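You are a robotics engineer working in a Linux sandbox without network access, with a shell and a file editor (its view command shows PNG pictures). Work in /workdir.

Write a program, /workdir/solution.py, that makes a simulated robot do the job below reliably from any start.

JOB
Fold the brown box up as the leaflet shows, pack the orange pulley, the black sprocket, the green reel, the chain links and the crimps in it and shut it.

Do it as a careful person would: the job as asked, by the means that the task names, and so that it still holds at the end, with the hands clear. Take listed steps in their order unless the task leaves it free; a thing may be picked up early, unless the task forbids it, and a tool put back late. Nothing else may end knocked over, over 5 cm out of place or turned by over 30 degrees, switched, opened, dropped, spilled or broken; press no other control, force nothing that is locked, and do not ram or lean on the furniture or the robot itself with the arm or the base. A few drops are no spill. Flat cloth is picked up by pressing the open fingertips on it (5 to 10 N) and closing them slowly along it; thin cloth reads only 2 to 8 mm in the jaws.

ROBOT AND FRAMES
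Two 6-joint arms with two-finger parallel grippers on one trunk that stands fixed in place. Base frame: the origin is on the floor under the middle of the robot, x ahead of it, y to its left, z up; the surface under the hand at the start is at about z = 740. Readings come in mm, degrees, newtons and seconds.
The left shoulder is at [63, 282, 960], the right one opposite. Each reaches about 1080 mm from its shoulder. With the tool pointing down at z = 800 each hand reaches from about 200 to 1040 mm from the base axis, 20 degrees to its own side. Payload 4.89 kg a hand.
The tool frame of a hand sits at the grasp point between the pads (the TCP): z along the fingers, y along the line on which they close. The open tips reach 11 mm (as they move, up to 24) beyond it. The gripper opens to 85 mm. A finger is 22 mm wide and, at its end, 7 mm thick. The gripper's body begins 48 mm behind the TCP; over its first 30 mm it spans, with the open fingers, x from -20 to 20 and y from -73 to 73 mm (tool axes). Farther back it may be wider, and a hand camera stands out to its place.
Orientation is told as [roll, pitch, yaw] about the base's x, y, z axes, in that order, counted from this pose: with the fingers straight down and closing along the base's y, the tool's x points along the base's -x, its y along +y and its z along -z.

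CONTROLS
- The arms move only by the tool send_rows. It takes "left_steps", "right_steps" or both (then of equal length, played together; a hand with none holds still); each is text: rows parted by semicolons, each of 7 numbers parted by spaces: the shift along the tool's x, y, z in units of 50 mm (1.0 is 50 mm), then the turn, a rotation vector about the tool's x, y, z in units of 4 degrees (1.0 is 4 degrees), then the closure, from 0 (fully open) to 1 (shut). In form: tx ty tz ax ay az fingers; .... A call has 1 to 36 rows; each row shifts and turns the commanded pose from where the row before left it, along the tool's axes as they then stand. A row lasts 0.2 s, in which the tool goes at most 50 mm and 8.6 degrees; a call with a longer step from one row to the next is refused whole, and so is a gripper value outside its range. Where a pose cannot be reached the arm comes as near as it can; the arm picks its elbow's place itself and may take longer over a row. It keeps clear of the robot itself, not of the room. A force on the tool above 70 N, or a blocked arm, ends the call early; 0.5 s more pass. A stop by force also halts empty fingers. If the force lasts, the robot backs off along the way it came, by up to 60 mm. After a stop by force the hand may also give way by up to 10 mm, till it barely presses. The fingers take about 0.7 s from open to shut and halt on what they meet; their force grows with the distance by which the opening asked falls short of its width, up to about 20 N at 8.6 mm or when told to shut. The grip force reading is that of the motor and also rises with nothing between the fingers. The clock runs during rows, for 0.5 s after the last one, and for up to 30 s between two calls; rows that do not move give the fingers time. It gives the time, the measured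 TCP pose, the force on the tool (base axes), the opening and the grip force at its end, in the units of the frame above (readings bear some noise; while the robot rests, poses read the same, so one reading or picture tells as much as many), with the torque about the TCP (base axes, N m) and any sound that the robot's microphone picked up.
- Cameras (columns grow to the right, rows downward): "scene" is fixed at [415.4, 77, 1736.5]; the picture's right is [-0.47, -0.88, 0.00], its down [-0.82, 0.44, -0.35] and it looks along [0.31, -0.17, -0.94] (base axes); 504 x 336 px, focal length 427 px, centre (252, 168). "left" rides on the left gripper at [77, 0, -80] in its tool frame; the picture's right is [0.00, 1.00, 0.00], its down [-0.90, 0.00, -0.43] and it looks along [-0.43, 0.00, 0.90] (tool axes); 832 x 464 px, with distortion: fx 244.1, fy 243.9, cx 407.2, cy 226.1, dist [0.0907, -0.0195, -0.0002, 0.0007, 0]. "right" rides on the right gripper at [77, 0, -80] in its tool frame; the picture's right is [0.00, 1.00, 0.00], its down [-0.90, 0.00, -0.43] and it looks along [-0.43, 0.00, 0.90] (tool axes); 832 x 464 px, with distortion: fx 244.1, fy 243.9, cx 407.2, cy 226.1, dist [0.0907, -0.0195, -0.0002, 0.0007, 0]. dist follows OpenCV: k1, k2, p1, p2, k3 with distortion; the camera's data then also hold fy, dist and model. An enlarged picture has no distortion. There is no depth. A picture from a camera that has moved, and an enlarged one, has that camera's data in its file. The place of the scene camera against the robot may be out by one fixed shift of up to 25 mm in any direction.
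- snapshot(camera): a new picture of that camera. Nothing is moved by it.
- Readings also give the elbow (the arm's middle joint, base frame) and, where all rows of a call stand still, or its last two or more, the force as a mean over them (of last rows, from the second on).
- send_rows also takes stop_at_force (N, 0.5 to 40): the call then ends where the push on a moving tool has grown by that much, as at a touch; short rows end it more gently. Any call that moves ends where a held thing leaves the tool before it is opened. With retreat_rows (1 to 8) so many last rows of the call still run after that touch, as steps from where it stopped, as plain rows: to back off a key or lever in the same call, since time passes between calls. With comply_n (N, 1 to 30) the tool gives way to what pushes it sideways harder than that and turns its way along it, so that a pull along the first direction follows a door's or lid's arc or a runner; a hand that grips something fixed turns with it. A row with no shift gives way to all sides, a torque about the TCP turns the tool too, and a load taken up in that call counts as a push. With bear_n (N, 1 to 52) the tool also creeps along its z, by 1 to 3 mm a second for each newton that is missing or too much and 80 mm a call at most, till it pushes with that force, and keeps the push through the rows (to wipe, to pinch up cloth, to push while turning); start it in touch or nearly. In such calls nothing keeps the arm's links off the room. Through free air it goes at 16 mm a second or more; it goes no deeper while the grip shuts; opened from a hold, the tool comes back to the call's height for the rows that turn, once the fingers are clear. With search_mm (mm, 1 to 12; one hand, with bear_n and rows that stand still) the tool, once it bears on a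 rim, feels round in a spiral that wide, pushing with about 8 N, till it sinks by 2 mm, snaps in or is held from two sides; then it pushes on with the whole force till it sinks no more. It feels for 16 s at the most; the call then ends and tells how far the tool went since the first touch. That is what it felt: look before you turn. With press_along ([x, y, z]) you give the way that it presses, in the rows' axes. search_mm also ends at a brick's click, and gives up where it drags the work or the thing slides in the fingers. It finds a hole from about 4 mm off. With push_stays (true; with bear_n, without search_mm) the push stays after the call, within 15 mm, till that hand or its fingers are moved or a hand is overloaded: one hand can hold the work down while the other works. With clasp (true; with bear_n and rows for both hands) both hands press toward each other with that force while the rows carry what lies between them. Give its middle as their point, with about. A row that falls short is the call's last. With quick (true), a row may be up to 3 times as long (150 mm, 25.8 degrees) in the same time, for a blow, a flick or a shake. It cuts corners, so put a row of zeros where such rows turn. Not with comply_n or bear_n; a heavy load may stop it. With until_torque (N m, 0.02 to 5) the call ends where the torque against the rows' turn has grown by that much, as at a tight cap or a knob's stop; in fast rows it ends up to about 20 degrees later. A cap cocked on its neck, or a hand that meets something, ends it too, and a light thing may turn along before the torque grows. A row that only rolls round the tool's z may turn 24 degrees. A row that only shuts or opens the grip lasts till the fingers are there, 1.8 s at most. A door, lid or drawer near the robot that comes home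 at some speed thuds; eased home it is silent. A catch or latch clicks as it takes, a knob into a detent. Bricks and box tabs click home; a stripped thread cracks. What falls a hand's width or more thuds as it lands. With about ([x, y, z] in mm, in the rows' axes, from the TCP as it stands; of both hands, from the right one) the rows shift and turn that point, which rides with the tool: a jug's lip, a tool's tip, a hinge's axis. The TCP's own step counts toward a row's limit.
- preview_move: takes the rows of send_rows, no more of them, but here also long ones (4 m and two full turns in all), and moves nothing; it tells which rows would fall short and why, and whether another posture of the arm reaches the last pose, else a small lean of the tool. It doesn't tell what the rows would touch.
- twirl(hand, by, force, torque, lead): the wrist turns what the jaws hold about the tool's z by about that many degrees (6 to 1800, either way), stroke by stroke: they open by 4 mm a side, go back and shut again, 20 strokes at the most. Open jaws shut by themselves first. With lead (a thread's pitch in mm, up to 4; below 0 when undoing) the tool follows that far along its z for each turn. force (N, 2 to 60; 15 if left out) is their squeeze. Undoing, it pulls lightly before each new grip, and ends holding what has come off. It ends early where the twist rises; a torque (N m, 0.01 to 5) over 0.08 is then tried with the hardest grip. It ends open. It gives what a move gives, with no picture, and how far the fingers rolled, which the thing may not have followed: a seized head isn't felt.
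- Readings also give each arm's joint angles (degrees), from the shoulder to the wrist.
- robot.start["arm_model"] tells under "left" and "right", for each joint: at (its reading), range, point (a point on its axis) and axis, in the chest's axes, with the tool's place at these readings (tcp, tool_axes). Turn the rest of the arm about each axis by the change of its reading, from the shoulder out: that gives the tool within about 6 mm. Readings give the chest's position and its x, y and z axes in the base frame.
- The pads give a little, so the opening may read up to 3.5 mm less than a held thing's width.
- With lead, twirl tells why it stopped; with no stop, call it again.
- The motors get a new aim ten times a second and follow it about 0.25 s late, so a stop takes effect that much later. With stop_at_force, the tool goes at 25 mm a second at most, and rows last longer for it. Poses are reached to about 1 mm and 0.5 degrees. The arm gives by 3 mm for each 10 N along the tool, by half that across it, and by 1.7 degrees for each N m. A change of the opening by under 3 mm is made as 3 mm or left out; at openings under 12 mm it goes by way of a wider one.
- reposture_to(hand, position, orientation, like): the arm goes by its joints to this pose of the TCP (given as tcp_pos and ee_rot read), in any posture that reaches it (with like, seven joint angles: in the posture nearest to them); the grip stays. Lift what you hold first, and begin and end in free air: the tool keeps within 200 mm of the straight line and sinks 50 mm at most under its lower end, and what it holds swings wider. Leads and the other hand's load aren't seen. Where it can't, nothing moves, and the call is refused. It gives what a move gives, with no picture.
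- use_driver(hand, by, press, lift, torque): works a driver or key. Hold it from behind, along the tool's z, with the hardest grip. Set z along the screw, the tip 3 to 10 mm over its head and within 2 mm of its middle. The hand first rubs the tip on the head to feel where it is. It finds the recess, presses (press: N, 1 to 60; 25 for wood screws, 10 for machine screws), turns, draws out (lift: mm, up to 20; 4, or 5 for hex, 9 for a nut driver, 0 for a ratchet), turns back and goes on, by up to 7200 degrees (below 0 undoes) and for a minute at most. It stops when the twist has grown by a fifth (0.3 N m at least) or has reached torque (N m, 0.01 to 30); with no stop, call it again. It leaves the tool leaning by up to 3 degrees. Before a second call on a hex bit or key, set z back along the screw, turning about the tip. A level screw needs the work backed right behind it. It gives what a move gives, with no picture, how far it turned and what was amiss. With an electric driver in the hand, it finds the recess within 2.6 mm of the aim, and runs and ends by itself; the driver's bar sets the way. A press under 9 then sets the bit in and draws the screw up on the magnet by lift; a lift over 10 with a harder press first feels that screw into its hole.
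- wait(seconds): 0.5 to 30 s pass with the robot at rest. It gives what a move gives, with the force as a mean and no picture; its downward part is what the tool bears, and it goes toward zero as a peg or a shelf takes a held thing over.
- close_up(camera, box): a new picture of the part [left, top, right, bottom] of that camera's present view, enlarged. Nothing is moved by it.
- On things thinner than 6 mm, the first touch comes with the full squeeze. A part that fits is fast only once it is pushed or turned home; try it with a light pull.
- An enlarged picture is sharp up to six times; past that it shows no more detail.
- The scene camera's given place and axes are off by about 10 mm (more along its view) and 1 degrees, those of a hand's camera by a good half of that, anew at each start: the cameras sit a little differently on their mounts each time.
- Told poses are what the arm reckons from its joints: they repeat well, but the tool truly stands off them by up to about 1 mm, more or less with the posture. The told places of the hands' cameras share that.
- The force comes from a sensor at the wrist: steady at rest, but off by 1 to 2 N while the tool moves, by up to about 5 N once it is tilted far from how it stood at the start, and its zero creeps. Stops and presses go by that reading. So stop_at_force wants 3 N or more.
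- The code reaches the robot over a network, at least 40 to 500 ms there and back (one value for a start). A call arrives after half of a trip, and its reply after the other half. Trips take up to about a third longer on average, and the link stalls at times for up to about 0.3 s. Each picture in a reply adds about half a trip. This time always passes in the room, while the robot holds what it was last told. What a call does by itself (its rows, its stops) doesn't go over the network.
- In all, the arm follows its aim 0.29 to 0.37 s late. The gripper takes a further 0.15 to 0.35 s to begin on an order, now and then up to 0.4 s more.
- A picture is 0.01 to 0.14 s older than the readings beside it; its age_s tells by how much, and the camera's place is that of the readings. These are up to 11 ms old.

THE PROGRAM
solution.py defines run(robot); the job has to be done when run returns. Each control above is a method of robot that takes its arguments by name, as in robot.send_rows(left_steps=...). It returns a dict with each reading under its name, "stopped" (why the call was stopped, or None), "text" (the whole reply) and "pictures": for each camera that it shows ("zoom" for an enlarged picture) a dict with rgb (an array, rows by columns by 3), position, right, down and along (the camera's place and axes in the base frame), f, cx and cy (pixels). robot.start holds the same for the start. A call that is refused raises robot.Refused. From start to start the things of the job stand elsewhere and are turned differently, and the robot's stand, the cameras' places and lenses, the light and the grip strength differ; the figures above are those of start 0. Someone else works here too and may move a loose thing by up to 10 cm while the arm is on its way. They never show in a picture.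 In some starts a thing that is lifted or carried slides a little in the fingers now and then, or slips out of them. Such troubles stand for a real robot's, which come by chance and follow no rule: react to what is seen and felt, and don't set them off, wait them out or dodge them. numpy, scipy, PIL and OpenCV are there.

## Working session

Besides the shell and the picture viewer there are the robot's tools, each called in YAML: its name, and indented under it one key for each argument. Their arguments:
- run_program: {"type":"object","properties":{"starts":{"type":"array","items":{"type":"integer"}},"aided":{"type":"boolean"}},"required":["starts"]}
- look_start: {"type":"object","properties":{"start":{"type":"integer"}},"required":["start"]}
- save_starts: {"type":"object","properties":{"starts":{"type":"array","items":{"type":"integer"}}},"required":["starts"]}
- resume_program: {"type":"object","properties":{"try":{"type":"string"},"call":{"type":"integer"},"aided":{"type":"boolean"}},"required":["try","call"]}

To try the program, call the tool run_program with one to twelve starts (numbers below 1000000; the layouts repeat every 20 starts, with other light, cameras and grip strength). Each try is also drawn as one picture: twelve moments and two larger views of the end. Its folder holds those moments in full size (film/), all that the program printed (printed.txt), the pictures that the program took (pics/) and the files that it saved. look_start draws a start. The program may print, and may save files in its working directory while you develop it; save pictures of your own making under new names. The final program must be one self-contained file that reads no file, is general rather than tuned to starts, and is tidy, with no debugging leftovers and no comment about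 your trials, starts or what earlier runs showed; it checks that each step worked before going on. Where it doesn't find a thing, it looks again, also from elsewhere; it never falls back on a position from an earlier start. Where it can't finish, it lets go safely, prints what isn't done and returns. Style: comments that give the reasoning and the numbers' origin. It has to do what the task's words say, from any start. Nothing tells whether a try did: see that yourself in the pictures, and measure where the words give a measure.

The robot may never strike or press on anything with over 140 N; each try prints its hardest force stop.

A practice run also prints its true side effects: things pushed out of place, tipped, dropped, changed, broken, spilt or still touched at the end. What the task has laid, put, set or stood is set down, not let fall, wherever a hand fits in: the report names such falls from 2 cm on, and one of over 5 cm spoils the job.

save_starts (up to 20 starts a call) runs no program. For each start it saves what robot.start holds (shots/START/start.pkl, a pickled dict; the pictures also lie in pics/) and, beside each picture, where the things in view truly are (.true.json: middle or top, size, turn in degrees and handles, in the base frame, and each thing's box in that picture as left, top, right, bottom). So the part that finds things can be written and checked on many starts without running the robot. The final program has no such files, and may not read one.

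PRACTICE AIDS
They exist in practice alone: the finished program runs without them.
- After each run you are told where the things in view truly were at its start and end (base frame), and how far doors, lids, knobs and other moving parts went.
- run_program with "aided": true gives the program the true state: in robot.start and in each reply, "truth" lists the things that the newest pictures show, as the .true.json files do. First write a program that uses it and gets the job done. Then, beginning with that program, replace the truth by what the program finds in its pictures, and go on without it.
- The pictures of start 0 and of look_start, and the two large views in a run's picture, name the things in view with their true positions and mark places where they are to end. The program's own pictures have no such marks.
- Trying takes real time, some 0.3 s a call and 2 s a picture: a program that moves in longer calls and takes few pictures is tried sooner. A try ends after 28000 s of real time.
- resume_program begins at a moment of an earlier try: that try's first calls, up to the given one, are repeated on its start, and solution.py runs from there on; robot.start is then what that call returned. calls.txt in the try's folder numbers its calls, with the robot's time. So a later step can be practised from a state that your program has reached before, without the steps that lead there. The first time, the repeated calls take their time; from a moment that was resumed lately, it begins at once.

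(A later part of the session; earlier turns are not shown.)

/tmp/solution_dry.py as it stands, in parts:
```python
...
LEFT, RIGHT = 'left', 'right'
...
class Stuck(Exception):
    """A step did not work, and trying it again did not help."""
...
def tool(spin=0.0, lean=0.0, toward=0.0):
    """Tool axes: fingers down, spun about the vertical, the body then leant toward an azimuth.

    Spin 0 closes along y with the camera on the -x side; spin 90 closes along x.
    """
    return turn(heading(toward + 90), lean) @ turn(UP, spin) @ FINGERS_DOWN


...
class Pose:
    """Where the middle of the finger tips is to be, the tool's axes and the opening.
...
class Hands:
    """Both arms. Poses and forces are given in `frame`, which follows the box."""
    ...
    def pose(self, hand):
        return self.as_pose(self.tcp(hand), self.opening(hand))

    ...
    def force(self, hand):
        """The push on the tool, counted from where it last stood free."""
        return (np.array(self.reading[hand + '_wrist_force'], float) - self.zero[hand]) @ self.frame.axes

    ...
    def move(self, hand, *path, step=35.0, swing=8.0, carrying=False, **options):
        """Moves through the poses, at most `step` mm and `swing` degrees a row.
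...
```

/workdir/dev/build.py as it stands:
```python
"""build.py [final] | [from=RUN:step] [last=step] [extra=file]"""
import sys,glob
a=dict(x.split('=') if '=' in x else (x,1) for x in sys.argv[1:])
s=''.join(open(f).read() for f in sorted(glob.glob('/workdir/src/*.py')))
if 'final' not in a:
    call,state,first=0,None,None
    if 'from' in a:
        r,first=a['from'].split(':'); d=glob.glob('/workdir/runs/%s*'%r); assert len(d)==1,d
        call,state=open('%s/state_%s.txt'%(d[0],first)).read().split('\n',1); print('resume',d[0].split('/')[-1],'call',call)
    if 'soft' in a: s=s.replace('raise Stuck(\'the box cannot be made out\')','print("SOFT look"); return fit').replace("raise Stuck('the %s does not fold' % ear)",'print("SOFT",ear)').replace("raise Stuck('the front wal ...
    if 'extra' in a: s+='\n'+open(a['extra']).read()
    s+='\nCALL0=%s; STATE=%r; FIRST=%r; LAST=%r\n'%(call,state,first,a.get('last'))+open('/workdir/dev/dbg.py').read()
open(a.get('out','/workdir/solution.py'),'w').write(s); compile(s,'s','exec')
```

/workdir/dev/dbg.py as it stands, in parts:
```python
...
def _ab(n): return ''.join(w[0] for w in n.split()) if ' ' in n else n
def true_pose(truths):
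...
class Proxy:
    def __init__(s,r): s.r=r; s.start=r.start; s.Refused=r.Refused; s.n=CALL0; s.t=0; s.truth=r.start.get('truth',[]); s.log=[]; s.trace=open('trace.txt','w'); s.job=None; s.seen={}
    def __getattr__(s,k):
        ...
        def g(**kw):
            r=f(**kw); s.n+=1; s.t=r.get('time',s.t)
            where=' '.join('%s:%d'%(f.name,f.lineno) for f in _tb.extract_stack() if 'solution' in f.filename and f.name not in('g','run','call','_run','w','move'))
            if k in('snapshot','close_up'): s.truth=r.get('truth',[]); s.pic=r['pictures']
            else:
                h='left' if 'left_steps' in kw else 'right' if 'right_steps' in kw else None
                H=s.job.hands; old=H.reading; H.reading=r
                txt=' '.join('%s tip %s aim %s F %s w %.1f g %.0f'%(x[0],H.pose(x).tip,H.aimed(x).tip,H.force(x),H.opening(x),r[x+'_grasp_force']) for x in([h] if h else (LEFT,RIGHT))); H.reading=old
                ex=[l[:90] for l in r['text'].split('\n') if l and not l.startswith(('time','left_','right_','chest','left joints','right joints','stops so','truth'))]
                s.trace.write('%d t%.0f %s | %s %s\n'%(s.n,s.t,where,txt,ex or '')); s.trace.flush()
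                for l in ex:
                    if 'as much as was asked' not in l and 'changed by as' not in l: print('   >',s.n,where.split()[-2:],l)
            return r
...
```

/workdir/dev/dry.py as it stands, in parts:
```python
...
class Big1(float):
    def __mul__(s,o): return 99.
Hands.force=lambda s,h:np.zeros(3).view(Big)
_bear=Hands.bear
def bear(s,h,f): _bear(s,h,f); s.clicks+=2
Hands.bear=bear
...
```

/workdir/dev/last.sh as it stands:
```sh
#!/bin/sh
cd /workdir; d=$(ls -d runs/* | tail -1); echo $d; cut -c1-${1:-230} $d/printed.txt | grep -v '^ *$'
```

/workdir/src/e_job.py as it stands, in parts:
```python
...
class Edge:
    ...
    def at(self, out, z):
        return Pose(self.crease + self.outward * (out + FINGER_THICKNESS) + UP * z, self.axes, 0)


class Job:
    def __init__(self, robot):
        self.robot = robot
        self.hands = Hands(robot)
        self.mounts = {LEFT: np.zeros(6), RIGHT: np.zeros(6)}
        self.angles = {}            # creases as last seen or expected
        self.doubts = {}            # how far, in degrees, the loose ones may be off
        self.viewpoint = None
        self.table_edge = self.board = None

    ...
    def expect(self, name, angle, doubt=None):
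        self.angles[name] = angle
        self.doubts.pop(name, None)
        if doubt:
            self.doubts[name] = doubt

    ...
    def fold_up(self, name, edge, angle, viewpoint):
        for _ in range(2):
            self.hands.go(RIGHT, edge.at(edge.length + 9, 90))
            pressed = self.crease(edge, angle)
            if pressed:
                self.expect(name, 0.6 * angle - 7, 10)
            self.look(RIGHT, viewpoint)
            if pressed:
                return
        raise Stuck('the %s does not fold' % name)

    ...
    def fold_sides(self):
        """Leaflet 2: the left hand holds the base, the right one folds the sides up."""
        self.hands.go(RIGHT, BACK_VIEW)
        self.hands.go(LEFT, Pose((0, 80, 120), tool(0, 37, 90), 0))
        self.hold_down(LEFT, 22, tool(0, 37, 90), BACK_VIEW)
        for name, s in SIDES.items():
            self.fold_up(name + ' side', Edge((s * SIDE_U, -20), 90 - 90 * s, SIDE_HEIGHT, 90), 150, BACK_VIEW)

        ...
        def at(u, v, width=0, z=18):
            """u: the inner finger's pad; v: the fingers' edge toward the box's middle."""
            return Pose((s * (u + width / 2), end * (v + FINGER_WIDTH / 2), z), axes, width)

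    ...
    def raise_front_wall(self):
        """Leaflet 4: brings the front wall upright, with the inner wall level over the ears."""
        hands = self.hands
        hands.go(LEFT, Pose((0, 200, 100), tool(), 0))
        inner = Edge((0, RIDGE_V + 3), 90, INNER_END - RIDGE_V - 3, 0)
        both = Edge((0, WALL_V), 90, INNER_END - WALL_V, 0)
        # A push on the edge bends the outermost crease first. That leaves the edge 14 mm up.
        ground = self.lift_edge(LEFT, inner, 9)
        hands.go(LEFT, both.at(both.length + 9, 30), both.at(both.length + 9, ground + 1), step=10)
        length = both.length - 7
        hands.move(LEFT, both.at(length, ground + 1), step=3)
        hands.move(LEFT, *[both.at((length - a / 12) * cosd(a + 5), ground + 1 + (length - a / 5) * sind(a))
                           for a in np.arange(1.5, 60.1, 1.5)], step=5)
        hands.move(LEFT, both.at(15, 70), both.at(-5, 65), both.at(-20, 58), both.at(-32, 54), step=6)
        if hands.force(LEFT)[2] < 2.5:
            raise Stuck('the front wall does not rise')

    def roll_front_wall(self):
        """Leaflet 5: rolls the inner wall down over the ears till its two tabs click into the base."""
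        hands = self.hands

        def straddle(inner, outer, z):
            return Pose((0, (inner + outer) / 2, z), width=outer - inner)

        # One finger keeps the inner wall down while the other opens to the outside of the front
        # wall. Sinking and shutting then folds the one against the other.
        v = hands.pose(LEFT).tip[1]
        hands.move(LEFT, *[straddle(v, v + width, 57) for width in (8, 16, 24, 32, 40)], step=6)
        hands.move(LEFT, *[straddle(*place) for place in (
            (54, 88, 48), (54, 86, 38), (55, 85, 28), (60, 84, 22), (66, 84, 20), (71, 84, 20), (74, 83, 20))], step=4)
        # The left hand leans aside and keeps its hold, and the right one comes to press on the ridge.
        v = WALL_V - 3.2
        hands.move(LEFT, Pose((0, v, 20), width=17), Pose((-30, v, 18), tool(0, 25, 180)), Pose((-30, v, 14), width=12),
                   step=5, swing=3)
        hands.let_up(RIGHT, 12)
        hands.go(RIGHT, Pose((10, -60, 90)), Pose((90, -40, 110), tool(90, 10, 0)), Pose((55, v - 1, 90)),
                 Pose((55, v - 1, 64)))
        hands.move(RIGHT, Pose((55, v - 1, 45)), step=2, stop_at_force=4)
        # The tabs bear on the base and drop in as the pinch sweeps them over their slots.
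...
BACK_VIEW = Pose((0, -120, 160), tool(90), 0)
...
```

```bash
cd /workdir; for r in 021 022 023; do sed -n '/^def run/,$p' runs/${r}_start2/solution.py | cut -c1-250; grep -v '^ *$' runs/${r}_start2/printed.txt | cut -c1-170 | tail -42; done
```

```text
def run(robot):
    b=Bot(robot); locate(b,('scene','left')); h='left'; R=tool(0,0,0)
    def st(a,bb,z,step=4):
        b.move(left=([0,(a+bb)/2,z],R,bb-a),step=step); b.show('%d %d %d'%(a,bb,z),(h,)); b.angles(('scene',h))
    p=b.tip(h)[0]; print(p)
    b.move(left=[([0,p[1]+w/2,57],R,w) for w in (8,16,24,32,40)],step=6)
    st(54,88,48); st(54,86,38); st(55,85,28); st(60,84,22); st(66,84,20); st(71,84,20); st(74,83,20); st(78,80,20)
    print(b.last['left_grasp_force'])
    st(55,100,20); st(55,100,70,15)
    print(' '*1500)
    {'front wall': 90, 'inner wall': 72, 'L back ear': 95, 'L front ear': 109, 'L side': 77, 'R back ear': 93, 'R front ear': 111, 'wall top': 16} [([734.0, -169.0, 741.0
[-1.1 56.9 56.9]
54 88 48 t=229 l tip [-0.4 69.8 50.6] cmd [ 0. 71. 48.] F [-0.7 -1.1 11.3] w 34.9
    {'front wall': 90, 'inner wall': 93, 'L back ear': 95, 'L front ear': 91, 'R back ear': 93, 'R front ear': 91, 'R side': 80, 'wall top': 14} [([734.0, -169.0, 741.0],
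54 86 38 t=232 l tip [-0.1 68.7 42. ] cmd [ 0. 70. 38.] F [-2.3 -2.  13.2] w 33.2
    {'front wall': 89, 'inner wall': 104, 'L back ear': 95, 'L front ear': 89, 'R back ear': 93, 'R front ear': 89, 'R side': 82, 'wall top': 15} [([734.0, -169.0, 741.0]
55 85 28 t=235 l tip [-0.2 68.7 35.2] cmd [ 0. 70. 28.] F [-3.7 -2.  18.2] w 31.9
    {'front wall': 89, 'inner wall': 112, 'L back ear': 95, 'L front ear': 90, 'R back ear': 93, 'R front ear': 90, 'R side': 84, 'wall top': 23} [([734.0, -169.0, 741.0]
(left tool)
60 84 22 t=240 l tip [ 0.4 71.7 25.3] cmd [-0. 72. 22.] F [-1.7  1.5  6.7] w 23.5
    {'front wall': 89, 'inner wall': 116, 'L back ear': 95, 'L front ear': 90, 'R back ear': 93, 'R front ear': 90, 'R side': 86, 'wall top': 32} [([734.0, -169.0, 741.0]
66 84 20 t=243 l tip [ 0.5 74.2 23.3] cmd [-0. 75. 20.] F [-0.5 -1.   5.4] w 18.9
    {'front wall': 90, 'inner wall': 123, 'L back ear': 95, 'L front ear': 89, 'R back ear': 93, 'R front ear': 89, 'R side': 86, 'wall top': 35} [([734.0, -169.0, 741.0]
71 84 20 t=245 l tip [ 0.6 76.  22.3] cmd [ 0.  77.5 20. ] F [ 0.8 -3.2  2.7] w 14.7
    {'front wall': 90, 'inner wall': 122, 'L back ear': 95, 'L front ear': 89, 'R back ear': 93, 'R front ear': 89, 'R side': 87, 'wall top': 44} [([734.0, -169.0, 741.0]
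74 83 20 t=248 l tip [ 0.4 78.3 21.3] cmd [ 0.  78.5 20. ] F [ 2.8 -2.9  2.6] w 10.7
    {'front wall': 90, 'inner wall': 119, 'L back ear': 95, 'L front ear': 89, 'R back ear': 93, 'R front ear': 89, 'R side': 87, 'wall top': 54} [([734.0, -169.0, 741.0]
78 80 20 t=250 l tip [ 0.2 78.9 19.7] cmd [ 0. 79. 20.] F [-1.4 -2.1 -0.2] w 9.2
    {'front wall': 90, 'inner wall': 121, 'L back ear': 95, 'L front ear': 90, 'R back ear': 93, 'R front ear': 90, 'R side': 87, 'wall top': 57} [([734.0, -169.0, 741.0]
25.3
55 100 20 t=253 l tip [ 0.4 77.3 20.8] cmd [ 0.  77.5 20. ] F [ 0.4 -0.6  1.9] w 45.1
    {'front wall': 87, 'inner wall': 103, 'L back ear': 95, 'L front ear': 89, 'R back ear': 93, 'R front ear': 89, 'R side': 87, 'wall top': 41} [([734.0, -169.0, 741.0]
55 100 70 t=256 l tip [ 0.3 77.8 70.4] cmd [ 0.  77.5 70. ] F [-0.  -0.7  0.3] w 45.1
    {'front wall': 51, 'inner wall': 72, 'L back ear': 95, 'L front ear': 86, 'R back ear': 93, 'R front ear': 86, 'R side': 82, 'wall top': 29} [([734.0, -169.0, 741.0],
def run(robot):
    b=Bot(robot); locate(b,('scene','left')); h='left'; R=tool(0,0,0)
    def st(a,bb,z,step=4):
        b.move(left=([0,(a+bb)/2,z],R,bb-a),step=step); b.show('%d %d %d'%(a,bb,z),(h,)); b.angles(('scene',h))
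    st(71,86,20); st(71,86,36); st(78.5,78.5,36); st(78.5,78.5,31,2); st(78.5,78.5,24,2); st(78.5,78.5,14,2)
    print(b.last['left_grasp_force'])
    st(65,92,14); st(65,92,70,15)
    print(' '*1500)
    {'front wall': 90, 'inner wall': 123, 'L back ear': 95, 'L front ear': 89, 'R back ear': 93, 'R front ear': 89, 'R side': 87, 'wall top': 49} [([734.0, -169.0, 741.0]
71 86 20 t=252 l tip [-0.4 77.8 20. ] cmd [ 0.  78.5 20. ] F [-1.4 -3.8  2.7] w 15.5
    {'front wall': 90, 'inner wall': 120, 'L back ear': 95, 'L front ear': 89, 'R back ear': 93, 'R front ear': 89, 'R side': 87, 'wall top': 51} [([734.0, -169.0, 741.0]
71 86 36 t=254 l tip [-0.5 77.2 34.7] cmd [ 0.  78.5 36. ] F [-0.4 -7.2 -0.7] w 15.5
    {'front wall': 89, 'inner wall': 115, 'L back ear': 95, 'L front ear': 89, 'R back ear': 93, 'R front ear': 89, 'R side': 87, 'wall top': 42} [([734.0, -169.0, 741.0]
78 78 36 t=257 l tip [-0.1 77.5 35. ] cmd [ 0.  78.5 36. ] F [-1.7 -4.5  1.8] w 10.5
    {'front wall': 90, 'inner wall': 124, 'L back ear': 95, 'L front ear': 89, 'R back ear': 93, 'R front ear': 89, 'R side': 87, 'wall top': 49} [([734.0, -169.0, 741.0]
78 78 31 t=259 l tip [-0.1 78.  34.6] cmd [ 0.  78.5 31. ] F [-3.6 -1.1  9.9] w 9.2
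    {'front wall': 90, 'inner wall': 122, 'L back ear': 95, 'L front ear': 90, 'R back ear': 93, 'R front ear': 90, 'R side': 87, 'wall top': 56} [([734.0, -169.0, 741.0]
78 78 24 t=262 l tip [-0.5 78.4 34.4] cmd [ 0.  78.5 24. ] F [-6.2  0.6 21.6] w 8.8
    {'front wall': 90, 'inner wall': 120, 'L back ear': 95, 'L front ear': 90, 'R back ear': 93, 'R front ear': 90, 'R side': 88, 'wall top': 58} [([734.0, -169.0, 741.0]
78 78 14 t=264 l tip [-0.3 78.4 34.2] cmd [ 0.  78.5 14. ] F [-11.4   4.3  40. ] w 8.8
    {'front wall': 90, 'inner wall': 119, 'L back ear': 95, 'L front ear': 90, 'R back ear': 93, 'R front ear': 90, 'R side': 88, 'wall top': 59} [([734.0, -169.0, 741.0]
38.0
65 92 14 t=268 l tip [-0.4 78.7 13.7] cmd [ 0.  78.5 14. ] F [ 0.7 -1.6  2.7] w 27.3
    {'front wall': 89, 'inner wall': 114, 'L back ear': 95, 'L front ear': 89, 'R back ear': 93, 'R front ear': 89, 'R side': 87, 'wall top': 51} [([734.0, -169.0, 741.0]
65 92 70 t=270 l tip [-0.2 78.7 69.1] cmd [ 0.  78.5 70. ] F [ 0.4 -0.7  0.2] w 26.9
    {'front wall': 51, 'inner wall': 73, 'L back ear': 95, 'L front ear': 88, 'R back ear': 93, 'R front ear': 88, 'R side': 82, 'wall top': 33} [([734.0, -169.0, 741.0],
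def run(robot):
    b=Bot(robot); locate(b,('scene','left')); h='left'; R=tool(180,25,0)
    b.move(left=[([0,77.5,20],None,17),([-30,77.5,22],R,17),([-30,78.3,22],R,11),([-30,78.3,22],R,11)],step=5,turn=3); b.show('l'); b.angles(('scene',h))
    unpress(b,'right',12); RR=tool(0,10,90)
    b.move(right=[([10,-60,90],),([90,-40,110],RR),([55,77,90],),([55,77,62],)]); b.angles(('scene',h,'right'))
    b.move(right=([55,77,45],),step=2,stop_at_force=5); b.show('touch')
    z=b.tip('right')[0][2]
    for d in (5,10,14,18,22):
        b.move(right=([55,77,z-d],),step=2); b.show('r'); b.angles(('scene',h))
    b.move(right=([55,77,90],),step=10); b.angles(('scene',h))
    b.move(left=[([-30,78.3,22],R,30)]*2,step=10); b.angles(('scene',h))
    print(' '*1500)
    {'front wall': 90, 'inner wall': 123, 'L back ear': 95, 'L side': 87, 'R back ear': 93, 'R front ear': 89, 'R side': 87, 'wall top': 49} [([734.0, -169.0, 741.0], -17
l t=254 l tip [-29.3  76.9  21.7] cmd [-30.   78.3  22. ] F [ 2.7 -5.9  0.5] w 12.4 r tip [ -0.1 -30.3   4.1] cmd [ -0.  -30.4   4.1] F [ 0.2 -3.6 48.8] w 0.0
    {'front wall': 90, 'inner wall': 122, 'L back ear': 95, 'L side': 87, 'R back ear': 93, 'R front ear': 89, 'R side': 87, 'wall top': 51} [([734.0, -169.0, 741.0], -17
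unpress [-4.3  2.9 15.1]
    {'front wall': 90, 'inner wall': 121, 'L back ear': 95, 'L front ear': 89, 'L side': 87, 'R back ear': 93, 'R front ear': 89, 'R side': 87, 'wall top': 52} [([733.0, 
touch t=266 l tip [-29.5  78.5  21.4] cmd [-30.   78.3  22. ] F [ 0.7 -1.2  1.7] w 12.0 r tip [56.9 75.8 54.4] cmd [56.9 75.8 54.4] F [-0.2  0.   1.5] w 0.0
r t=268 l tip [-29.8  78.2  21.2] cmd [-30.   78.3  22. ] F [-0.5 -0.9  0.7] w 12.0 r tip [56.3 76.1 54. ] cmd [55.  77.  49.4] F [ 3.1 -1.3  8.8] w 0.0
    {'front wall': 90, 'inner wall': 120, 'L back ear': 95, 'L front ear': 89, 'L side': 87, 'R back ear': 93, 'R front ear': 89, 'R side': 87, 'wall top': 53} [([733.0, 
r t=270 l tip [-29.9  78.3  21.3] cmd [-30.   78.3  22. ] F [-0.6 -0.5  1. ] w 12.0 r tip [56.2 76.2 53.7] cmd [55.  77.  44.4] F [ 1.  -2.3 16.7] w 0.0
    {'front wall': 90, 'inner wall': 119, 'L back ear': 95, 'L front ear': 89, 'L side': 87, 'R back ear': 93, 'R front ear': 89, 'R side': 87, 'wall top': 54} [([732.0, 
r t=272 l tip [-29.9  78.7  21.3] cmd [-30.   78.3  22. ] F [-0.3  1.4  0.9] w 11.1 r tip [56.3 75.7 52.5] cmd [55.  77.  40.4] F [-0.6 -4.  22.5] w 0.0
    {'front wall': 89, 'inner wall': 106, 'L back ear': 95, 'L front ear': 89, 'L side': 88, 'R back ear': 93, 'R front ear': 89, 'R side': 88, 'wall top': 69} [([733.0, 
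r t=274 l tip [-29.9  78.6  21.3] cmd [-30.   78.3  22. ] F [0.6 1.4 1. ] w 11.5 r tip [56.3 75.8 52.2] cmd [55.  77.  36.4] F [-2.7 -3.7 30.5] w 0.0
    {'front wall': 89, 'inner wall': 106, 'L back ear': 95, 'L front ear': 89, 'L side': 88, 'R back ear': 93, 'R front ear': 89, 'R side': 88, 'wall top': 70} [([733.0, 
r t=277 l tip [-29.9  78.5  21.3] cmd [-30.   78.3  22. ] F [1.3 0.9 0.8] w 11.5 r tip [56.4 75.8 52.1] cmd [55.  77.  32.4] F [-5.  -4.1 38.8] w 0.0
    {'front wall': 89, 'inner wall': 106, 'L back ear': 95, 'L front ear': 89, 'L side': 88, 'R back ear': 93, 'R front ear': 89, 'R side': 88, 'wall top': 70} [([733.0, 
    {'front wall': 89, 'inner wall': 109, 'L back ear': 95, 'L front ear': 89, 'L side': 88, 'R back ear': 93, 'R front ear': 89, 'R side': 88, 'wall top': 67} [([733.0, 
    {'front wall': 87, 'inner wall': 97, 'L back ear': 95, 'L front ear': 89, 'L side': 87, 'R back ear': 93, 'R front ear': 89, 'R side': 87, 'wall top': 52} [([733.0, -
```

```bash
cd /workdir; for r in 020; do sed -n '/^def run/,$p' runs/${r}_start2/solution.py | cut -c1-250; grep -v '^ *$' runs/${r}_start2/printed.txt | cut -c1-150 | tail -32; done;  sed -n '/^def run/,$p' runs/024_start2/solution.py | cut -c1-250; grep -v '^ *$' runs/024_start2/printed.txt | cut -c1-200 | tail -22; sed -n '/^def lift/,/^def over/p' dev/prim.py
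```

```text
def run(robot):
    b=Bot(robot); locate(b,('scene','right')); RR=tool(270,37,0)
    unpress(b,'left',12); locate(b,('scene','right'))
    b.move(left=[([0,90,90],),([0,170,120],tool(90,20,0)),([60,150,110],tool(90,20,-90))],right=[([-90,-80,110],None,0),([-40,-120,120],tool(0,0,0)),([0,-100,110],RR)])
    locate(b,('scene','left'))
    press(b,'right',(0,-30),RR,48); locate(b,('scene','left'))
    ear(b,'left',1,1,-90,close=16,lean=20); locate(b,('scene','left'))
    b.move(left=[([90,110,95],),([-100,110,95],None,0)])
    ear(b,'left',-1,1,-90,close=16,lean=20); locate(b,('scene','left'))
    h='left'
    b.move(left=[([-60,140,100],None,0),([0,200,60],tool(0,0,0))])
    f=Flap((0,81.5),90,101,0); L=101
    z0=engage(b,h,f,7)
    b.move(**{h:f.pose(L-5,z0)},step=3); print(f.corner(b,h),b.F(h))
    b.move(**{h:[f.pose(52+49*cosd(a)-5-min(5,a/2.5),z0+49*sind(a)*(1-0.15*(a/48)**3)) for a in np.arange(2.4,48.1,2.4)]},step=5); print(f.corner(b,h),b.F(h)); b.angles(('scene',h))
    b.move(**{h:f.pose(L+9,30)},step=6); locate(b,('scene',h))
    engage(b,h,f,7,z0=z0+1)
    b.move(**{h:f.pose(L-7,z0+1)},step=3); print(f.corner(b,h),b.F(h))
    for a0,a1 in ((0,15),(15,30),(30,45),(45,60)):
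        b.move(**{h:[f.pose((L-7-a/12)*cosd(a+5),z0+1+(L-7-a/5)*sind(a)) for a in np.arange(a0+1.5,a1+0.1,1.5)]},step=5); print(f.corner(b,h),b.F(h)); b.angles(('scene',h))
    for s,z in ((15,70),(-5,65),(-20,58),(-32,54)):
        b.move(**{h:f.pose(s,z)},step=6); print(f.corner(b,h),b.F(h)); b.angles(('scene',h))
    print(' '*1500)
    {'L back ear': 95, 'L front ear': 0, 'L side': 75, 'R back ear': 93, 'R side': 75} [([730.0, -167.0, 742.0], -178.0, 0)]
press right [-9.5 -0.2 39.7] [  0.3 -30.2   4.1]
    {'L back ear': 95, 'L front ear': 0, 'L side': 75, 'R back ear': 93, 'R side': 75} [([731.0, -167.0, 741.0], -178.0, 0)]
ear F [-0.6  0.6  0.5]
ear F [-0.3  0.2  1.2]
ear F [-0.8  0.3  0.8] 16.0 0.7
    {'L back ear': 95, 'L front ear': 88, 'L side': 74, 'R back ear': 93, 'R side': 75} [([732.0, -167.0, 741.0], -178.0, 0)]
ear F [-0.4  0.2  1.2]
ear F [0.  0.6 0.4]
ear F [-0.4  0.5  0.6] 14.5 0.4
    {'L back ear': 95, 'L front ear': 88, 'L side': 74, 'R back ear': 93, 'R front ear': 89, 'R side': 74} [([732.0, -167.0, 741.0], -177.0, 0)]
[98.9 -0.8] [-0.9  6.3  1.4]
[79.9 35.3] [-2.7 13.6 11.2]
    {'inner wall': 38, 'L back ear': 95, 'L front ear': 88, 'L side': 74, 'R back ear': 93, 'R front ear': 89, 'R side': 74, 'wall top': 12} [([733.0,
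    {'inner wall': 16, 'L back ear': 95, 'L side': 74, 'R back ear': 93, 'R front ear': 89, 'R side': 74, 'wall top': 1} [([733.0, -168.0, 741.0], -17
[102.9   1.6] [-2.7 22.6  7. ]
[88.8 24.7] [1.8 5.9 2.3]
    {'front wall': 1, 'inner wall': 36, 'L back ear': 95, 'L side': 74, 'R back ear': 93, 'R front ear': 89, 'R side': 74, 'wall top': 12} [([734.0, -
[76.5 43.5] [ 1.9  2.5 -0.1]
    {'front wall': 14, 'inner wall': 38, 'L back ear': 95, 'L side': 74, 'R back ear': 93, 'R front ear': 89, 'R side': 74, 'wall top': 14} [([734.0, 
[58.7 59.7] [0.9 2.5 0.4]
    {'front wall': 28, 'inner wall': 39, 'L back ear': 95, 'L side': 74, 'R back ear': 93, 'R front ear': 89, 'R side': 74, 'wall top': 14} [([734.0, 
[38.1 71.4] [0.6 2.8 3. ]
    {'front wall': 43, 'inner wall': 39, 'L back ear': 95, 'L side': 74, 'R back ear': 93, 'R front ear': 89, 'R side': 74, 'wall top': 14} [([734.0, 
[15.4 70.7] [-0.1  3.   4.6]
    {'front wall': 53, 'inner wall': 52, 'L back ear': 95, 'L front ear': 88, 'L side': 74, 'R back ear': 93, 'R front ear': 89, 'wall top': 16} [([73
[-4.8 66.5] [0.6 2.1 5.1]
    {'front wall': 65, 'inner wall': 64, 'L back ear': 95, 'L front ear': 88, 'L side': 74, 'R back ear': 93, 'R front ear': 89, 'wall top': 17} [([73
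[-20.7  60.6] [-1.3  0.8  6.5]
    {'front wall': 77, 'inner wall': 73, 'L back ear': 95, 'L front ear': 91, 'L side': 75, 'R back ear': 93, 'R front ear': 93, 'wall top': 17} [([73
[-33.1  56.7] [0.8 0.1 7. ]
    {'front wall': 90, 'inner wall': 72, 'L back ear': 95, 'L front ear': 109, 'L side': 77, 'R back ear': 93, 'R front ear': 110, 'wall top': 16} [([
def run(robot):
    b=Bot(robot); locate(b,('scene','left')); h='left'; R=tool(180,25,0)
    b.move(left=[([-30,78.3,14],R,11)],step=3); b.show('l'); b.angles(('scene',h))
    for w in (8,5,0):
        b.move(left=[([-30,78.3,14],R,w)]*3,step=5,turn=3); b.show('l'); print(b.last['left_grasp_force']); b.angles(('scene',h))
    p=b.tip('right')[0]
    for d in (4,8,12):
        b.move(right=(p-[0,0,d],),step=2); b.show('r'); b.angles(('scene',h))
    b.move(left=[([-30,78.3,14],R,12)]*2,step=10); b.show('l'); b.angles(('scene',h))
    b.move(right=([55,77,120],),step=10); b.angles(('scene',h))
    b.move(left=[([-30,78.3,14],R,30)]*2,step=10); b.angles(('scene',h))
    print(' '*1500)
l t=279 l tip [-29.4  77.6  15.9] cmd [-30.   78.3  14. ] F [-0.8 -2.2  3.6] w 11.1 r tip [57.7 75.1 52.7] cmd [57.  75.  52.2] F [-2.1  0.1  3.5] w 0.0
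    {'front wall': 89, 'inner wall': 107, 'L back ear': 95, 'L side': 88, 'R back ear': 93, 'R front ear': 89, 'R side': 88, 'wall top': 69} [([734.0, -168.0, 742.0], -178.0, 0)]
l t=282 l tip [-29.1  78.2  15. ] cmd [-30.   78.3  14. ] F [-0.3 -1.9  2.8] w 9.2 r tip [57.9 75.  52.7] cmd [57.  75.  52.2] F [-1.7 -0.5  3.6] w 0.0
6.5
    {'front wall': 90, 'inner wall': 110, 'L back ear': 95, 'L side': 88, 'R back ear': 93, 'R front ear': 89, 'R side': 88, 'wall top': 69} [([734.0, -168.0, 742.0], -178.0, 0)]
l t=285 l tip [-29.1  78.2  15. ] cmd [-30.   78.3  14. ] F [ 0.4 -1.7  2.8] w 9.2 r tip [57.9 75.1 52.7] cmd [57.  75.  52.2] F [-1.6 -0.6  3.7] w 0.0
20.9
    {'front wall': 90, 'inner wall': 110, 'L back ear': 95, 'L side': 88, 'R back ear': 93, 'R front ear': 89, 'R side': 88, 'wall top': 69} [([734.0, -168.0, 742.0], -178.0, 0)]
l t=287 l tip [-29.   78.3  14.9] cmd [-30.   78.3  14. ] F [-0.  -1.3  4.6] w 9.2 r tip [57.9 75.1 52.7] cmd [57.  75.  52.2] F [-1.4 -0.5  3.5] w 0.0
37.6
    {'front wall': 90, 'inner wall': 111, 'L back ear': 95, 'L side': 88, 'R back ear': 93, 'R front ear': 89, 'R side': 88, 'wall top': 69} [([734.0, -168.0, 742.0], -178.0, 0)]
r t=290 l tip [-28.9  78.3  14.8] cmd [-30.   78.3  14. ] F [ 2.8 -2.5  2.7] w 9.2 r tip [57.9 75.1 52.4] cmd [57.9 75.1 48.7] F [-4.9 -0.7 10.4] w 0.0
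    {'front wall': 90, 'inner wall': 111, 'L back ear': 95, 'L side': 88, 'R back ear': 93, 'R front ear': 89, 'R side': 88, 'wall top': 68} [([734.0, -168.0, 742.0], -178.0, 0)]
r t=292 l tip [-28.8  78.4  14.7] cmd [-30.   78.3  14. ] F [ 2.8 -1.4  2.4] w 9.2 r tip [58.1 75.1 52.2] cmd [57.9 75.1 44.7] F [-4.6 -1.6 17.2] w 0.0
    {'front wall': 90, 'inner wall': 111, 'L back ear': 95, 'L side': 88, 'R back ear': 93, 'R front ear': 89, 'R side': 88, 'wall top': 69} [([734.0, -168.0, 742.0], -178.0, 0)]
r t=294 l tip [-28.7  78.4  14.6] cmd [-30.   78.3  14. ] F [ 3.5 -1.5  1.8] w 9.2 r tip [57.9 74.9 52.2] cmd [57.9 75.1 40.7] F [-6.4 -2.1 23.4] w 0.0
    {'front wall': 90, 'inner wall': 110, 'L back ear': 95, 'L side': 88, 'R back ear': 93, 'R front ear': 89, 'R side': 88, 'wall top': 70} [([734.0, -168.0, 742.0], -178.0, 0)]
   > heard: click, click
l t=299 l tip [-30.4  78.3  14.2] cmd [-30.   78.3  14. ] F [-0.3 -1.  -0.5] w 12.0 r tip [58.1 74.9 50.7] cmd [57.9 75.1 40.7] F [-5.5 -1.2 22.4] w 0.0
    {'front wall': 89, 'inner wall': 96, 'L back ear': 95, 'L side': 88, 'R back ear': 93, 'R front ear': 89, 'R side': 88, 'wall top': 83} [([734.0, -168.0, 742.0], -178.0, 0)]
    {'front wall': 89, 'inner wall': 96, 'L back ear': 95, 'L side': 88, 'R back ear': 93, 'R front ear': 89, 'R side': 88, 'wall top': 83} [([734.0, -168.0, 742.0], -178.0, 0)]
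    {'front wall': 89, 'inner wall': 96, 'L back ear': 95, 'L side': 88, 'R back ear': 93, 'R front ear': 89, 'R side': 88, 'wall top': 83} [([734.0, -168.0, 742.0], -178.0, 0)]
def lift(b,h,f,pre=10,top=48,free=False):
    L=f.L; z0=None
    for k in range(3):
        z0=engage(b,h,f,18,free,z0)
        b.move(**{h:f.pose(L-pre,z0)},step=3); F=b.F(h)@f.e; c0=f.corner(b,h)
        b.move(**{h:[f.pose(L*cosd(a)-pre*min(1,1.5-a/60),z0+L*sind(a)*(1-0.15*(a/48)**3)) for a in np.arange(2.4,top+0.1,2.4)]},step=5)
        print('lift: z0 %.1f'%z0,c0,'F %.0f'%F,'->',f.corner(b,h),'F',b.F(h))
        if b.F(h)@f.e>2.5: return z0
        b.move(**{h:f.pose(L+9,f.corner(b,h)[1])},step=10)
def over(b,h,f,ang,r=None,back=0,a0=60):
```

```bash
cd /workdir; python3 - <<'E'
s=open('src/e_job.py').read()
old=s[s.index("        def straddle(inner, outer, z):"):s.index("        # The left hand leans aside and keeps its hold")]
new='''        def straddle(inner, outer):
            """The pose that has the two finger tips at these places (v, z)."""
            (v, z), (apart, lower) = np.add(inner, outer) / 2, np.subtract(outer, inner) * (1, -1)
            return Pose((0, v, z), tool(0, np.degrees(np.arctan2(lower, apart)), 90), np.hypot(apart, lower))

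        # One finger keeps the inner wall down while the other opens past the front wall, dips
        # and pushes it upright. Sinking and shutting then folds the one wall against the other.
        v = hands.pose(LEFT).tip[1]
        hands.move(LEFT, *[straddle((v, 57), (v + width, 57)) for width in range(8, 57, 8)], step=6)
        hands.move(LEFT, straddle((56, 56), (110, 38)), straddle((55, 54), (85, 40)), step=4, swing=3)
        for inner, outer in (((54, 48), (85, 38)), ((54, 38), (85, 35)), ((55, 28), (85, 28)), ((60, 22), (84, 22)),
                             ((66, 20), (84, 20)), ((74, 20), (83, 20))):
            hands.move(LEFT, straddle(inner, outer), step=4, swing=4)
            if hands.force(LEFT)[2] > 30:
                raise Stuck('the inner wall does not roll down')
'''
s=s.replace(old,new)
open('src/e_job.py','w').write(s)
s=open('dev/dbg.py').read()
s=s.replace("                s.trace.write('%d t%.0f %s | %s %s\\n'%(s.n,s.t,where,txt,ex or '')); s.trace.flush()",
"""                ta=true_pose(r.get('truth',[]))[1]; ch={n:a for n,a in ta.items() if abs(s.seen2.get(n,0)-a)>=1.5}; s.seen2.update(ch)
                s.trace.write('%d t%.0f %s | %s %s %s\\n'%(s.n,s.t,' '.join(where.split()[-2:]),txt,' '.join('%s=%.0f'%(_ab(n),a) for n,a in ch.items()),[e[:60] for e in ex] or '')); s.trace.flush()""").replace("s.seen={}","s.seen={}; s.seen2={}")
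s=s.replace("'w','move'))","'w','move','go','shift','wait'))")
open('dev/dbg.py','w').write(s)
E
python3 dev/dry.py 2 | grep -A3 roll_front;  python3 dev/build.py from=037:raise_front_wall soft
```

```text
roll_front_wall 85 184
resume 037_start2 call 104
Traceback (most recent call last):
  File "/workdir/dev/dry.py", line 47, in <module>
    for s in job.steps(): print(s.__name__,F.n,int(F.t)); s()
                                                          ~^^
  File "/tmp/solution_dry.py", line 884, in roll_front_wall
    raise Stuck('the inner wall does not roll down')
Stuck: the inner wall does not roll down
```

resume_program:
  try: "037_start2"
  call: 104
  aided: true

```text
start 2: the program ran to its end; ended at 315 s after 16 calls; force stops 0; side effects: spares box is still touched; spares box front is still touched; spares box inner is still touched; picture: runs/038_start2/film.png
truly, at the start (base frame, mm): brown box middle [828.0, -193.0, 741.0], turned -176.0 degrees; orange pulley middle [765.0, 170.0, 758.0], turned -90.0 degrees; brown box inside top [828.0, -194.0, 743.0], turned -176.0 degrees; black sprocket middle [805.0, 90.0, 758.0], turned -90.0 degrees; green reel middle [850.0, 170.0, 759.0], turned -90.0 degrees; chain links middle [895.0, 90.0, 759.0], turned -90.0 degrees; crimps middle [940.0, 170.0, 759.0], turned -90.0 degrees; brown box right back ear middle [723.0, -306.0, 741.0], turned to 0.0 degrees (shut 90.0, open 0.0); brown box right side middle [715.0, -201.0, 741.0], turned to 0.0 degrees (shut 90.0, open 0.0); brown box right lid wing middle [742.0, -409.0, 741.0], turned to 0.0 degrees (shut 90.0, open 0.0); brown box right front ear middle [707.0, -94.0, 741.0], turned to -0.0 degrees (shut 90.0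, open 0.0); brown box back wall middle [836.0, -298.0, 741.0], turned to -0.0 degrees (shut 90.0, open 0.0); brown box lid middle [844.0, -398.0, 741.0], turned to 0.0 degrees (shut 90.0, open 0.0); brown box front wall middle [820.0, -87.0, 741.0], turned to -0.0 degrees (shut 90.0, open 0.0); brown box wall top middle [817.0, -60.0, 741.0], turned to -0.0 degrees (shut 90.0, open 0.0); brown box inner wall middle [815.0, -33.0, 741.0], turned to 0.0 degrees (shut 90.0, open 0.0)
truly, at the end (base frame, mm): brown box middle [734.0, -173.0, 741.0], turned -178.0 degrees; orange pulley middle [765.0, 170.0, 758.0], turned -90.0 degrees; brown box inside top [734.0, -175.0, 743.0], turned -178.0 degrees; black sprocket middle [805.0, 90.0, 758.0], turned -90.0 degrees; green reel middle [850.0, 170.0, 759.0], turned -90.0 degrees; chain links middle [895.0, 90.0, 759.0], turned -90.0 degrees; crimps middle [940.0, 170.0, 759.0], turned -90.0 degrees; brown box wall top middle [731.0, -92.0, 790.0], turned to 88.0 degrees (shut 90.0, open 0.0); brown box inner wall middle [732.0, -118.0, 785.0], turned to 17.1 degrees (shut 90.0, open 0.0); brown box front wall middle [731.0, -90.0, 766.0], turned to 86.1 degrees (shut 90.0, open 0.0); brown box back wall middle [738.0, -279.0, 741.0], turned to 0.0 degrees (shut 90.0, open 0.0); brown box right back ear middle [676.0, -252.0, 765.0], turned to 92.8 degrees (shut 90.0, open 0.0); brown box left back ear middle [798.0, -248.0, 765.0], turned to 93.2 degrees (shut 90.0, open 0.0); brown box right front ear middle [672.0, -105.0, 765.0], turned to 104.7 degrees (shut 90.0, open 0.0); brown box left front ear middle [792.0, -100.0, 765.0], turned to 105.3 degrees (shut 90.0, open 0.0); brown box right side middle [646.0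, -176.0, 766.0], turned to 91.7 degrees (shut 90.0, open 0.0)
truly, parts that move: brown box right back ear turns from 90 (shut) to 0 (open) degrees: 0 at the start, -0.6 to 172 on the way, 92.8 at the end; brown box right side turns from 90 (shut) to 0 (open) degrees: 0 at the start, 0 to 91.7 on the way, 91.7 at the end; brown box right lid wing turns from 90 (shut) to 0 (open) degrees: 0 at the start, 0 to 0 on the way, 0 at the end; brown box right front ear turns from 90 (shut) to 0 (open) degrees: -0 at the start, -0.6 to 164.5 on the way, 104.7 at the end; brown box back wall turns from 90 (shut) to 0 (open) degrees: -0 at the start, -0 to -0 on the way, 0 at the end; brown box lid turns from 90 (shut) to 0 (open) degrees: 0 at the start, 0 to 0 on the way, -0 at the end; brown box front wall turns from 90 (shut) to 0 (open) degrees: -0 at the start, -0 to 86.1 on the way, 86.1 at the end; brown box wall top turns from 90 (shut) to 0 (open) degrees: -0 at the start, -0 to 93 on the way, 88 at the end
== raise_front_wall call 104 t 0
== roll_front_wall call 114 t 302
Stopped: the inner wall does not roll down. Not done: roll front wall, fold lid flaps, raise back wall, shut lid.
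  120 end [ 732.5 -170.9    2.2] err [-1.5  2.3  0.2] ridge 0/88 iw 0/17 fw 0/86 nbe 92/93 fbe 92/93 nfe 92/105 ffe 92/105 ns 76/92 fs 76/92
calls 120 t 314.6 cpu 0
```

```bash
cd /workdir; dev/last.sh 200; cut -c1-200 $(ls -d runs/* | tail -1)/trace.txt | head -36
```

```text
runs/038_start2
== raise_front_wall call 104 t 0
== roll_front_wall call 114 t 302
Stopped: the inner wall does not roll down. Not done: roll front wall, fold lid flaps, raise back wall, shut lid.
  120 end [ 732.5 -170.9    2.2] err [-1.5  2.3  0.2] ridge 0/88 iw 0/17 fw 0/86 nbe 92/93 fbe 92/93 nfe 92/105 ffe 92/105 ns 76/92 fs 76/92
calls 120 t 314.6 cpu 0
105 t272 raise_front_wall:852 | l tip [ -0.2 200.3 100.2] aim [ -0. 200. 100.] F [ 0.6  0.4 -0.4] w 0.0 g 28 nbe=93 fbe=93 ns=75 fs=75 ffe=91 nfe=89 
106 t275 lift_edge:742 feel_table:731 | l tip [  0.3 197.9   5.9] aim [ -0.  198.9   6. ] F [ 0.1 -0.8  0.5] w 0.0 g 29  
107 t277 lift_edge:742 feel_table:732 | l tip [  0.  198.5  -0.7] aim [ -0.  198.9  -3. ] F [-0.6  0.2  1. ] w 0.0 g 28  ['stopped in row 5 (left hand): the force on the tool changed ']
108 t279 raise_front_wall:856 lift_edge:744 | l tip [ -0.3 186.7  -0.6] aim [ -0.  180.9  -0.7] F [-2.7 15.8  1.2] w 0.0 g 28  
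109 t284 raise_front_wall:856 lift_edge:746 | l tip [  0.5 172.6  33.4] aim [  0.  167.4  30.2] F [-0.5 14.1  6.6] w 0.0 g 29 iw=15 ridge=28 
110 t287 raise_front_wall:857 | l tip [ -0.1 199.6  -0.4] aim [  0.  198.9   0.3] F [ 0.   0.8 -0.6] w 0.0 g 28 iw=0 ridge=10 
111 t289 raise_front_wall:859 | l tip [  0.8 191.8   1.5] aim [  0.  182.9   0.3] F [-1.9 23.   4.7] w 0.0 g 28  
112 t297 raise_front_wall:860 | l tip [  0.4 135.9  67.7] aim [  0.  135.   67.5] F [0.8 3.4 0.9] w 0.0 g 28 iw=13 ridge=50 fw=27 
113 t299 raise_front_wall:860 | l tip [  0.6 126.7  71.7] aim [ -0.  126.6  71.2] F [0.8 3.3 0.2] w 0.0 g 28 ridge=52 fw=33 
114 t302 raise_front_wall:862 | l tip [ 0.2 56.3 56.8] aim [ 0. 57. 54.] F [-1.5  1.8  4.5] w 0.0 g 28 iw=10 ridge=86 fw=73 nfe=116 ffe=115 ns=79 fs=79 
115 t305 roll_front_wall:878 | l tip [ 0.4 83.  59.9] aim [ 0.  84.3 57. ] F [-1.5 -1.   5.6] w 56.7 g 1 fw=70 nfe=100 ffe=100 ns=81 fs=81 
116 t309 roll_front_wall:879 | l tip [ 0.2 70.2 48.6] aim [-0. 70. 47.] F [-0.4  0.6  2.7] w 33.6 g 0 ridge=79 iw=6 fw=84 nfe=103 ffe=104 ns=84 fs=84 
117 t310 roll_front_wall:882 | l tip [ 0.2 69.  46.2] aim [ 0.  69.5 43. ] F [-0.  -1.1  6.4] w 34.4 g 2 ridge=84 iw=8 fw=86 nfe=106 ffe=107 ns=87 fs=87 
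118 t312 roll_front_wall:882 | l tip [ 0.2 68.1 44.2] aim [ 0.  69.5 36.5] F [-2.8  0.1 14.4] w 31.9 g 3 ridge=93 ns=92 fs=92 
119 t315 roll_front_wall:882 | l tip [ 0.1 68.  44.7] aim [-0. 70. 28.] F [-5.5  1.8 30.5] w 31.9 g 10 ridge=88 iw=16 
```

```bash
cd /workdir; python3 - <<'E'
s=open('src/e_job.py').read()
old=s[s.index("        hands.move(LEFT, both.at(15, 70), both.at(-5, 65)"):s.index("    def roll_front_wall")]
new='''        hands.move(LEFT, both.at(15, 70), both.at(0, 67), step=6)
        if hands.force(LEFT) @ (0, 0.6, 0.8) < 2:
            raise Stuck('the front wall does not rise')
        # One finger keeps the inner wall sloping, clear of the ears, which it would drag along.
        # The other opens past the front wall, dips and pushes that upright.
        v = hands.pose(LEFT).tip[1]
        hands.move(LEFT, *[straddle((v, 67), (v + width, 67)) for width in range(8, 57, 8)], step=6)
        hands.move(LEFT, straddle((87, 64), (131, 30)), step=5, swing=4)
        hands.move(LEFT, straddle((80, 66), (108, 35)), straddle((68, 70), (95, 40)), straddle((55, 70), (83, 42)),
                   step=4, swing=4)

'''
s=s.replace(old,new)
old=s[s.index("        def straddle(inner, outer):"):s.index("            hands.move(LEFT, straddle(inner, outer), step=4, swing=4)")]
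new='''        # Sinking and shutting folds the one wall against the other.
        for inner, outer in (((53, 55), (83.5, 41)), ((54, 40), (84, 36)), ((55, 28), (85, 28)), ((60, 22), (84, 22)),
                             ((66, 20), (84, 20)), ((74, 20), (83, 20))):
'''
s=s.replace(old,new)
s=s.replace('''class Job:
''','''def straddle(inner, outer):
    """The pose that has the two finger tips at these places (v, z) over the box's middle line."""
    (v, z), (apart, lower) = np.add(inner, outer) / 2, np.subtract(outer, inner) * (1, -1)
    return Pose((0, v, z), tool(0, np.degrees(np.arctan2(lower, apart)), 90), np.hypot(apart, lower))


class Job:
''')
s=s.replace("SIDE_HEIGHT, 90), 150, BACK_VIEW)","SIDE_HEIGHT, 90), 164, BACK_VIEW)")
s=s.replace("self.expect(name, 0.6 * angle - 7, 10)","self.expect(name, 0.62 * angle - 10, 10)")
open('src/e_job.py','w').write(s)
s=open('dev/dry.py').read()
s=s.replace("    def __mul__(s,o): return 99.","    def __mul__(s,o): return 99.\n    def __gt__(s,o): return o!=30")
s=s.replace("_bear=Hands.bear\ndef bear(s,h,f): _bear(s,h,f); s.clicks+=2","_bear=Hands.bear\ndef bear(s,h,f): _bear(s,h,f); s.clicks+=2")
open('dev/dry.py','w').write(s)
E
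for n in 2 7 14; do python3 dev/dry.py $n 2>&1 | grep -v '~~'| cut -c1-200; done;  python3 dev/build.py soft
```

```text
survey 0 0
place_blank 12 24
fold_sides 18 36
fold_back_ears 42 96
fold_front_ears 54 120
raise_front_wall 75 161
roll_front_wall 88 190
fold_lid_flaps 104 216
raise_back_wall 142 310
shut_lid 162 360
survey 0 0
place_blank 12 23
fold_sides 18 35
fold_back_ears 42 95
fold_front_ears 54 120
raise_front_wall 75 160
roll_front_wall 88 189
fold_lid_flaps 104 215
raise_back_wall 142 309
shut_lid 162 359
survey 0 0
place_blank 12 24
fold_sides 18 36
fold_back_ears 42 96
fold_front_ears 54 120
raise_front_wall 75 161
roll_front_wall 88 190
fold_lid_flaps 104 216
raise_back_wall 142 310
shut_lid 162 360
```

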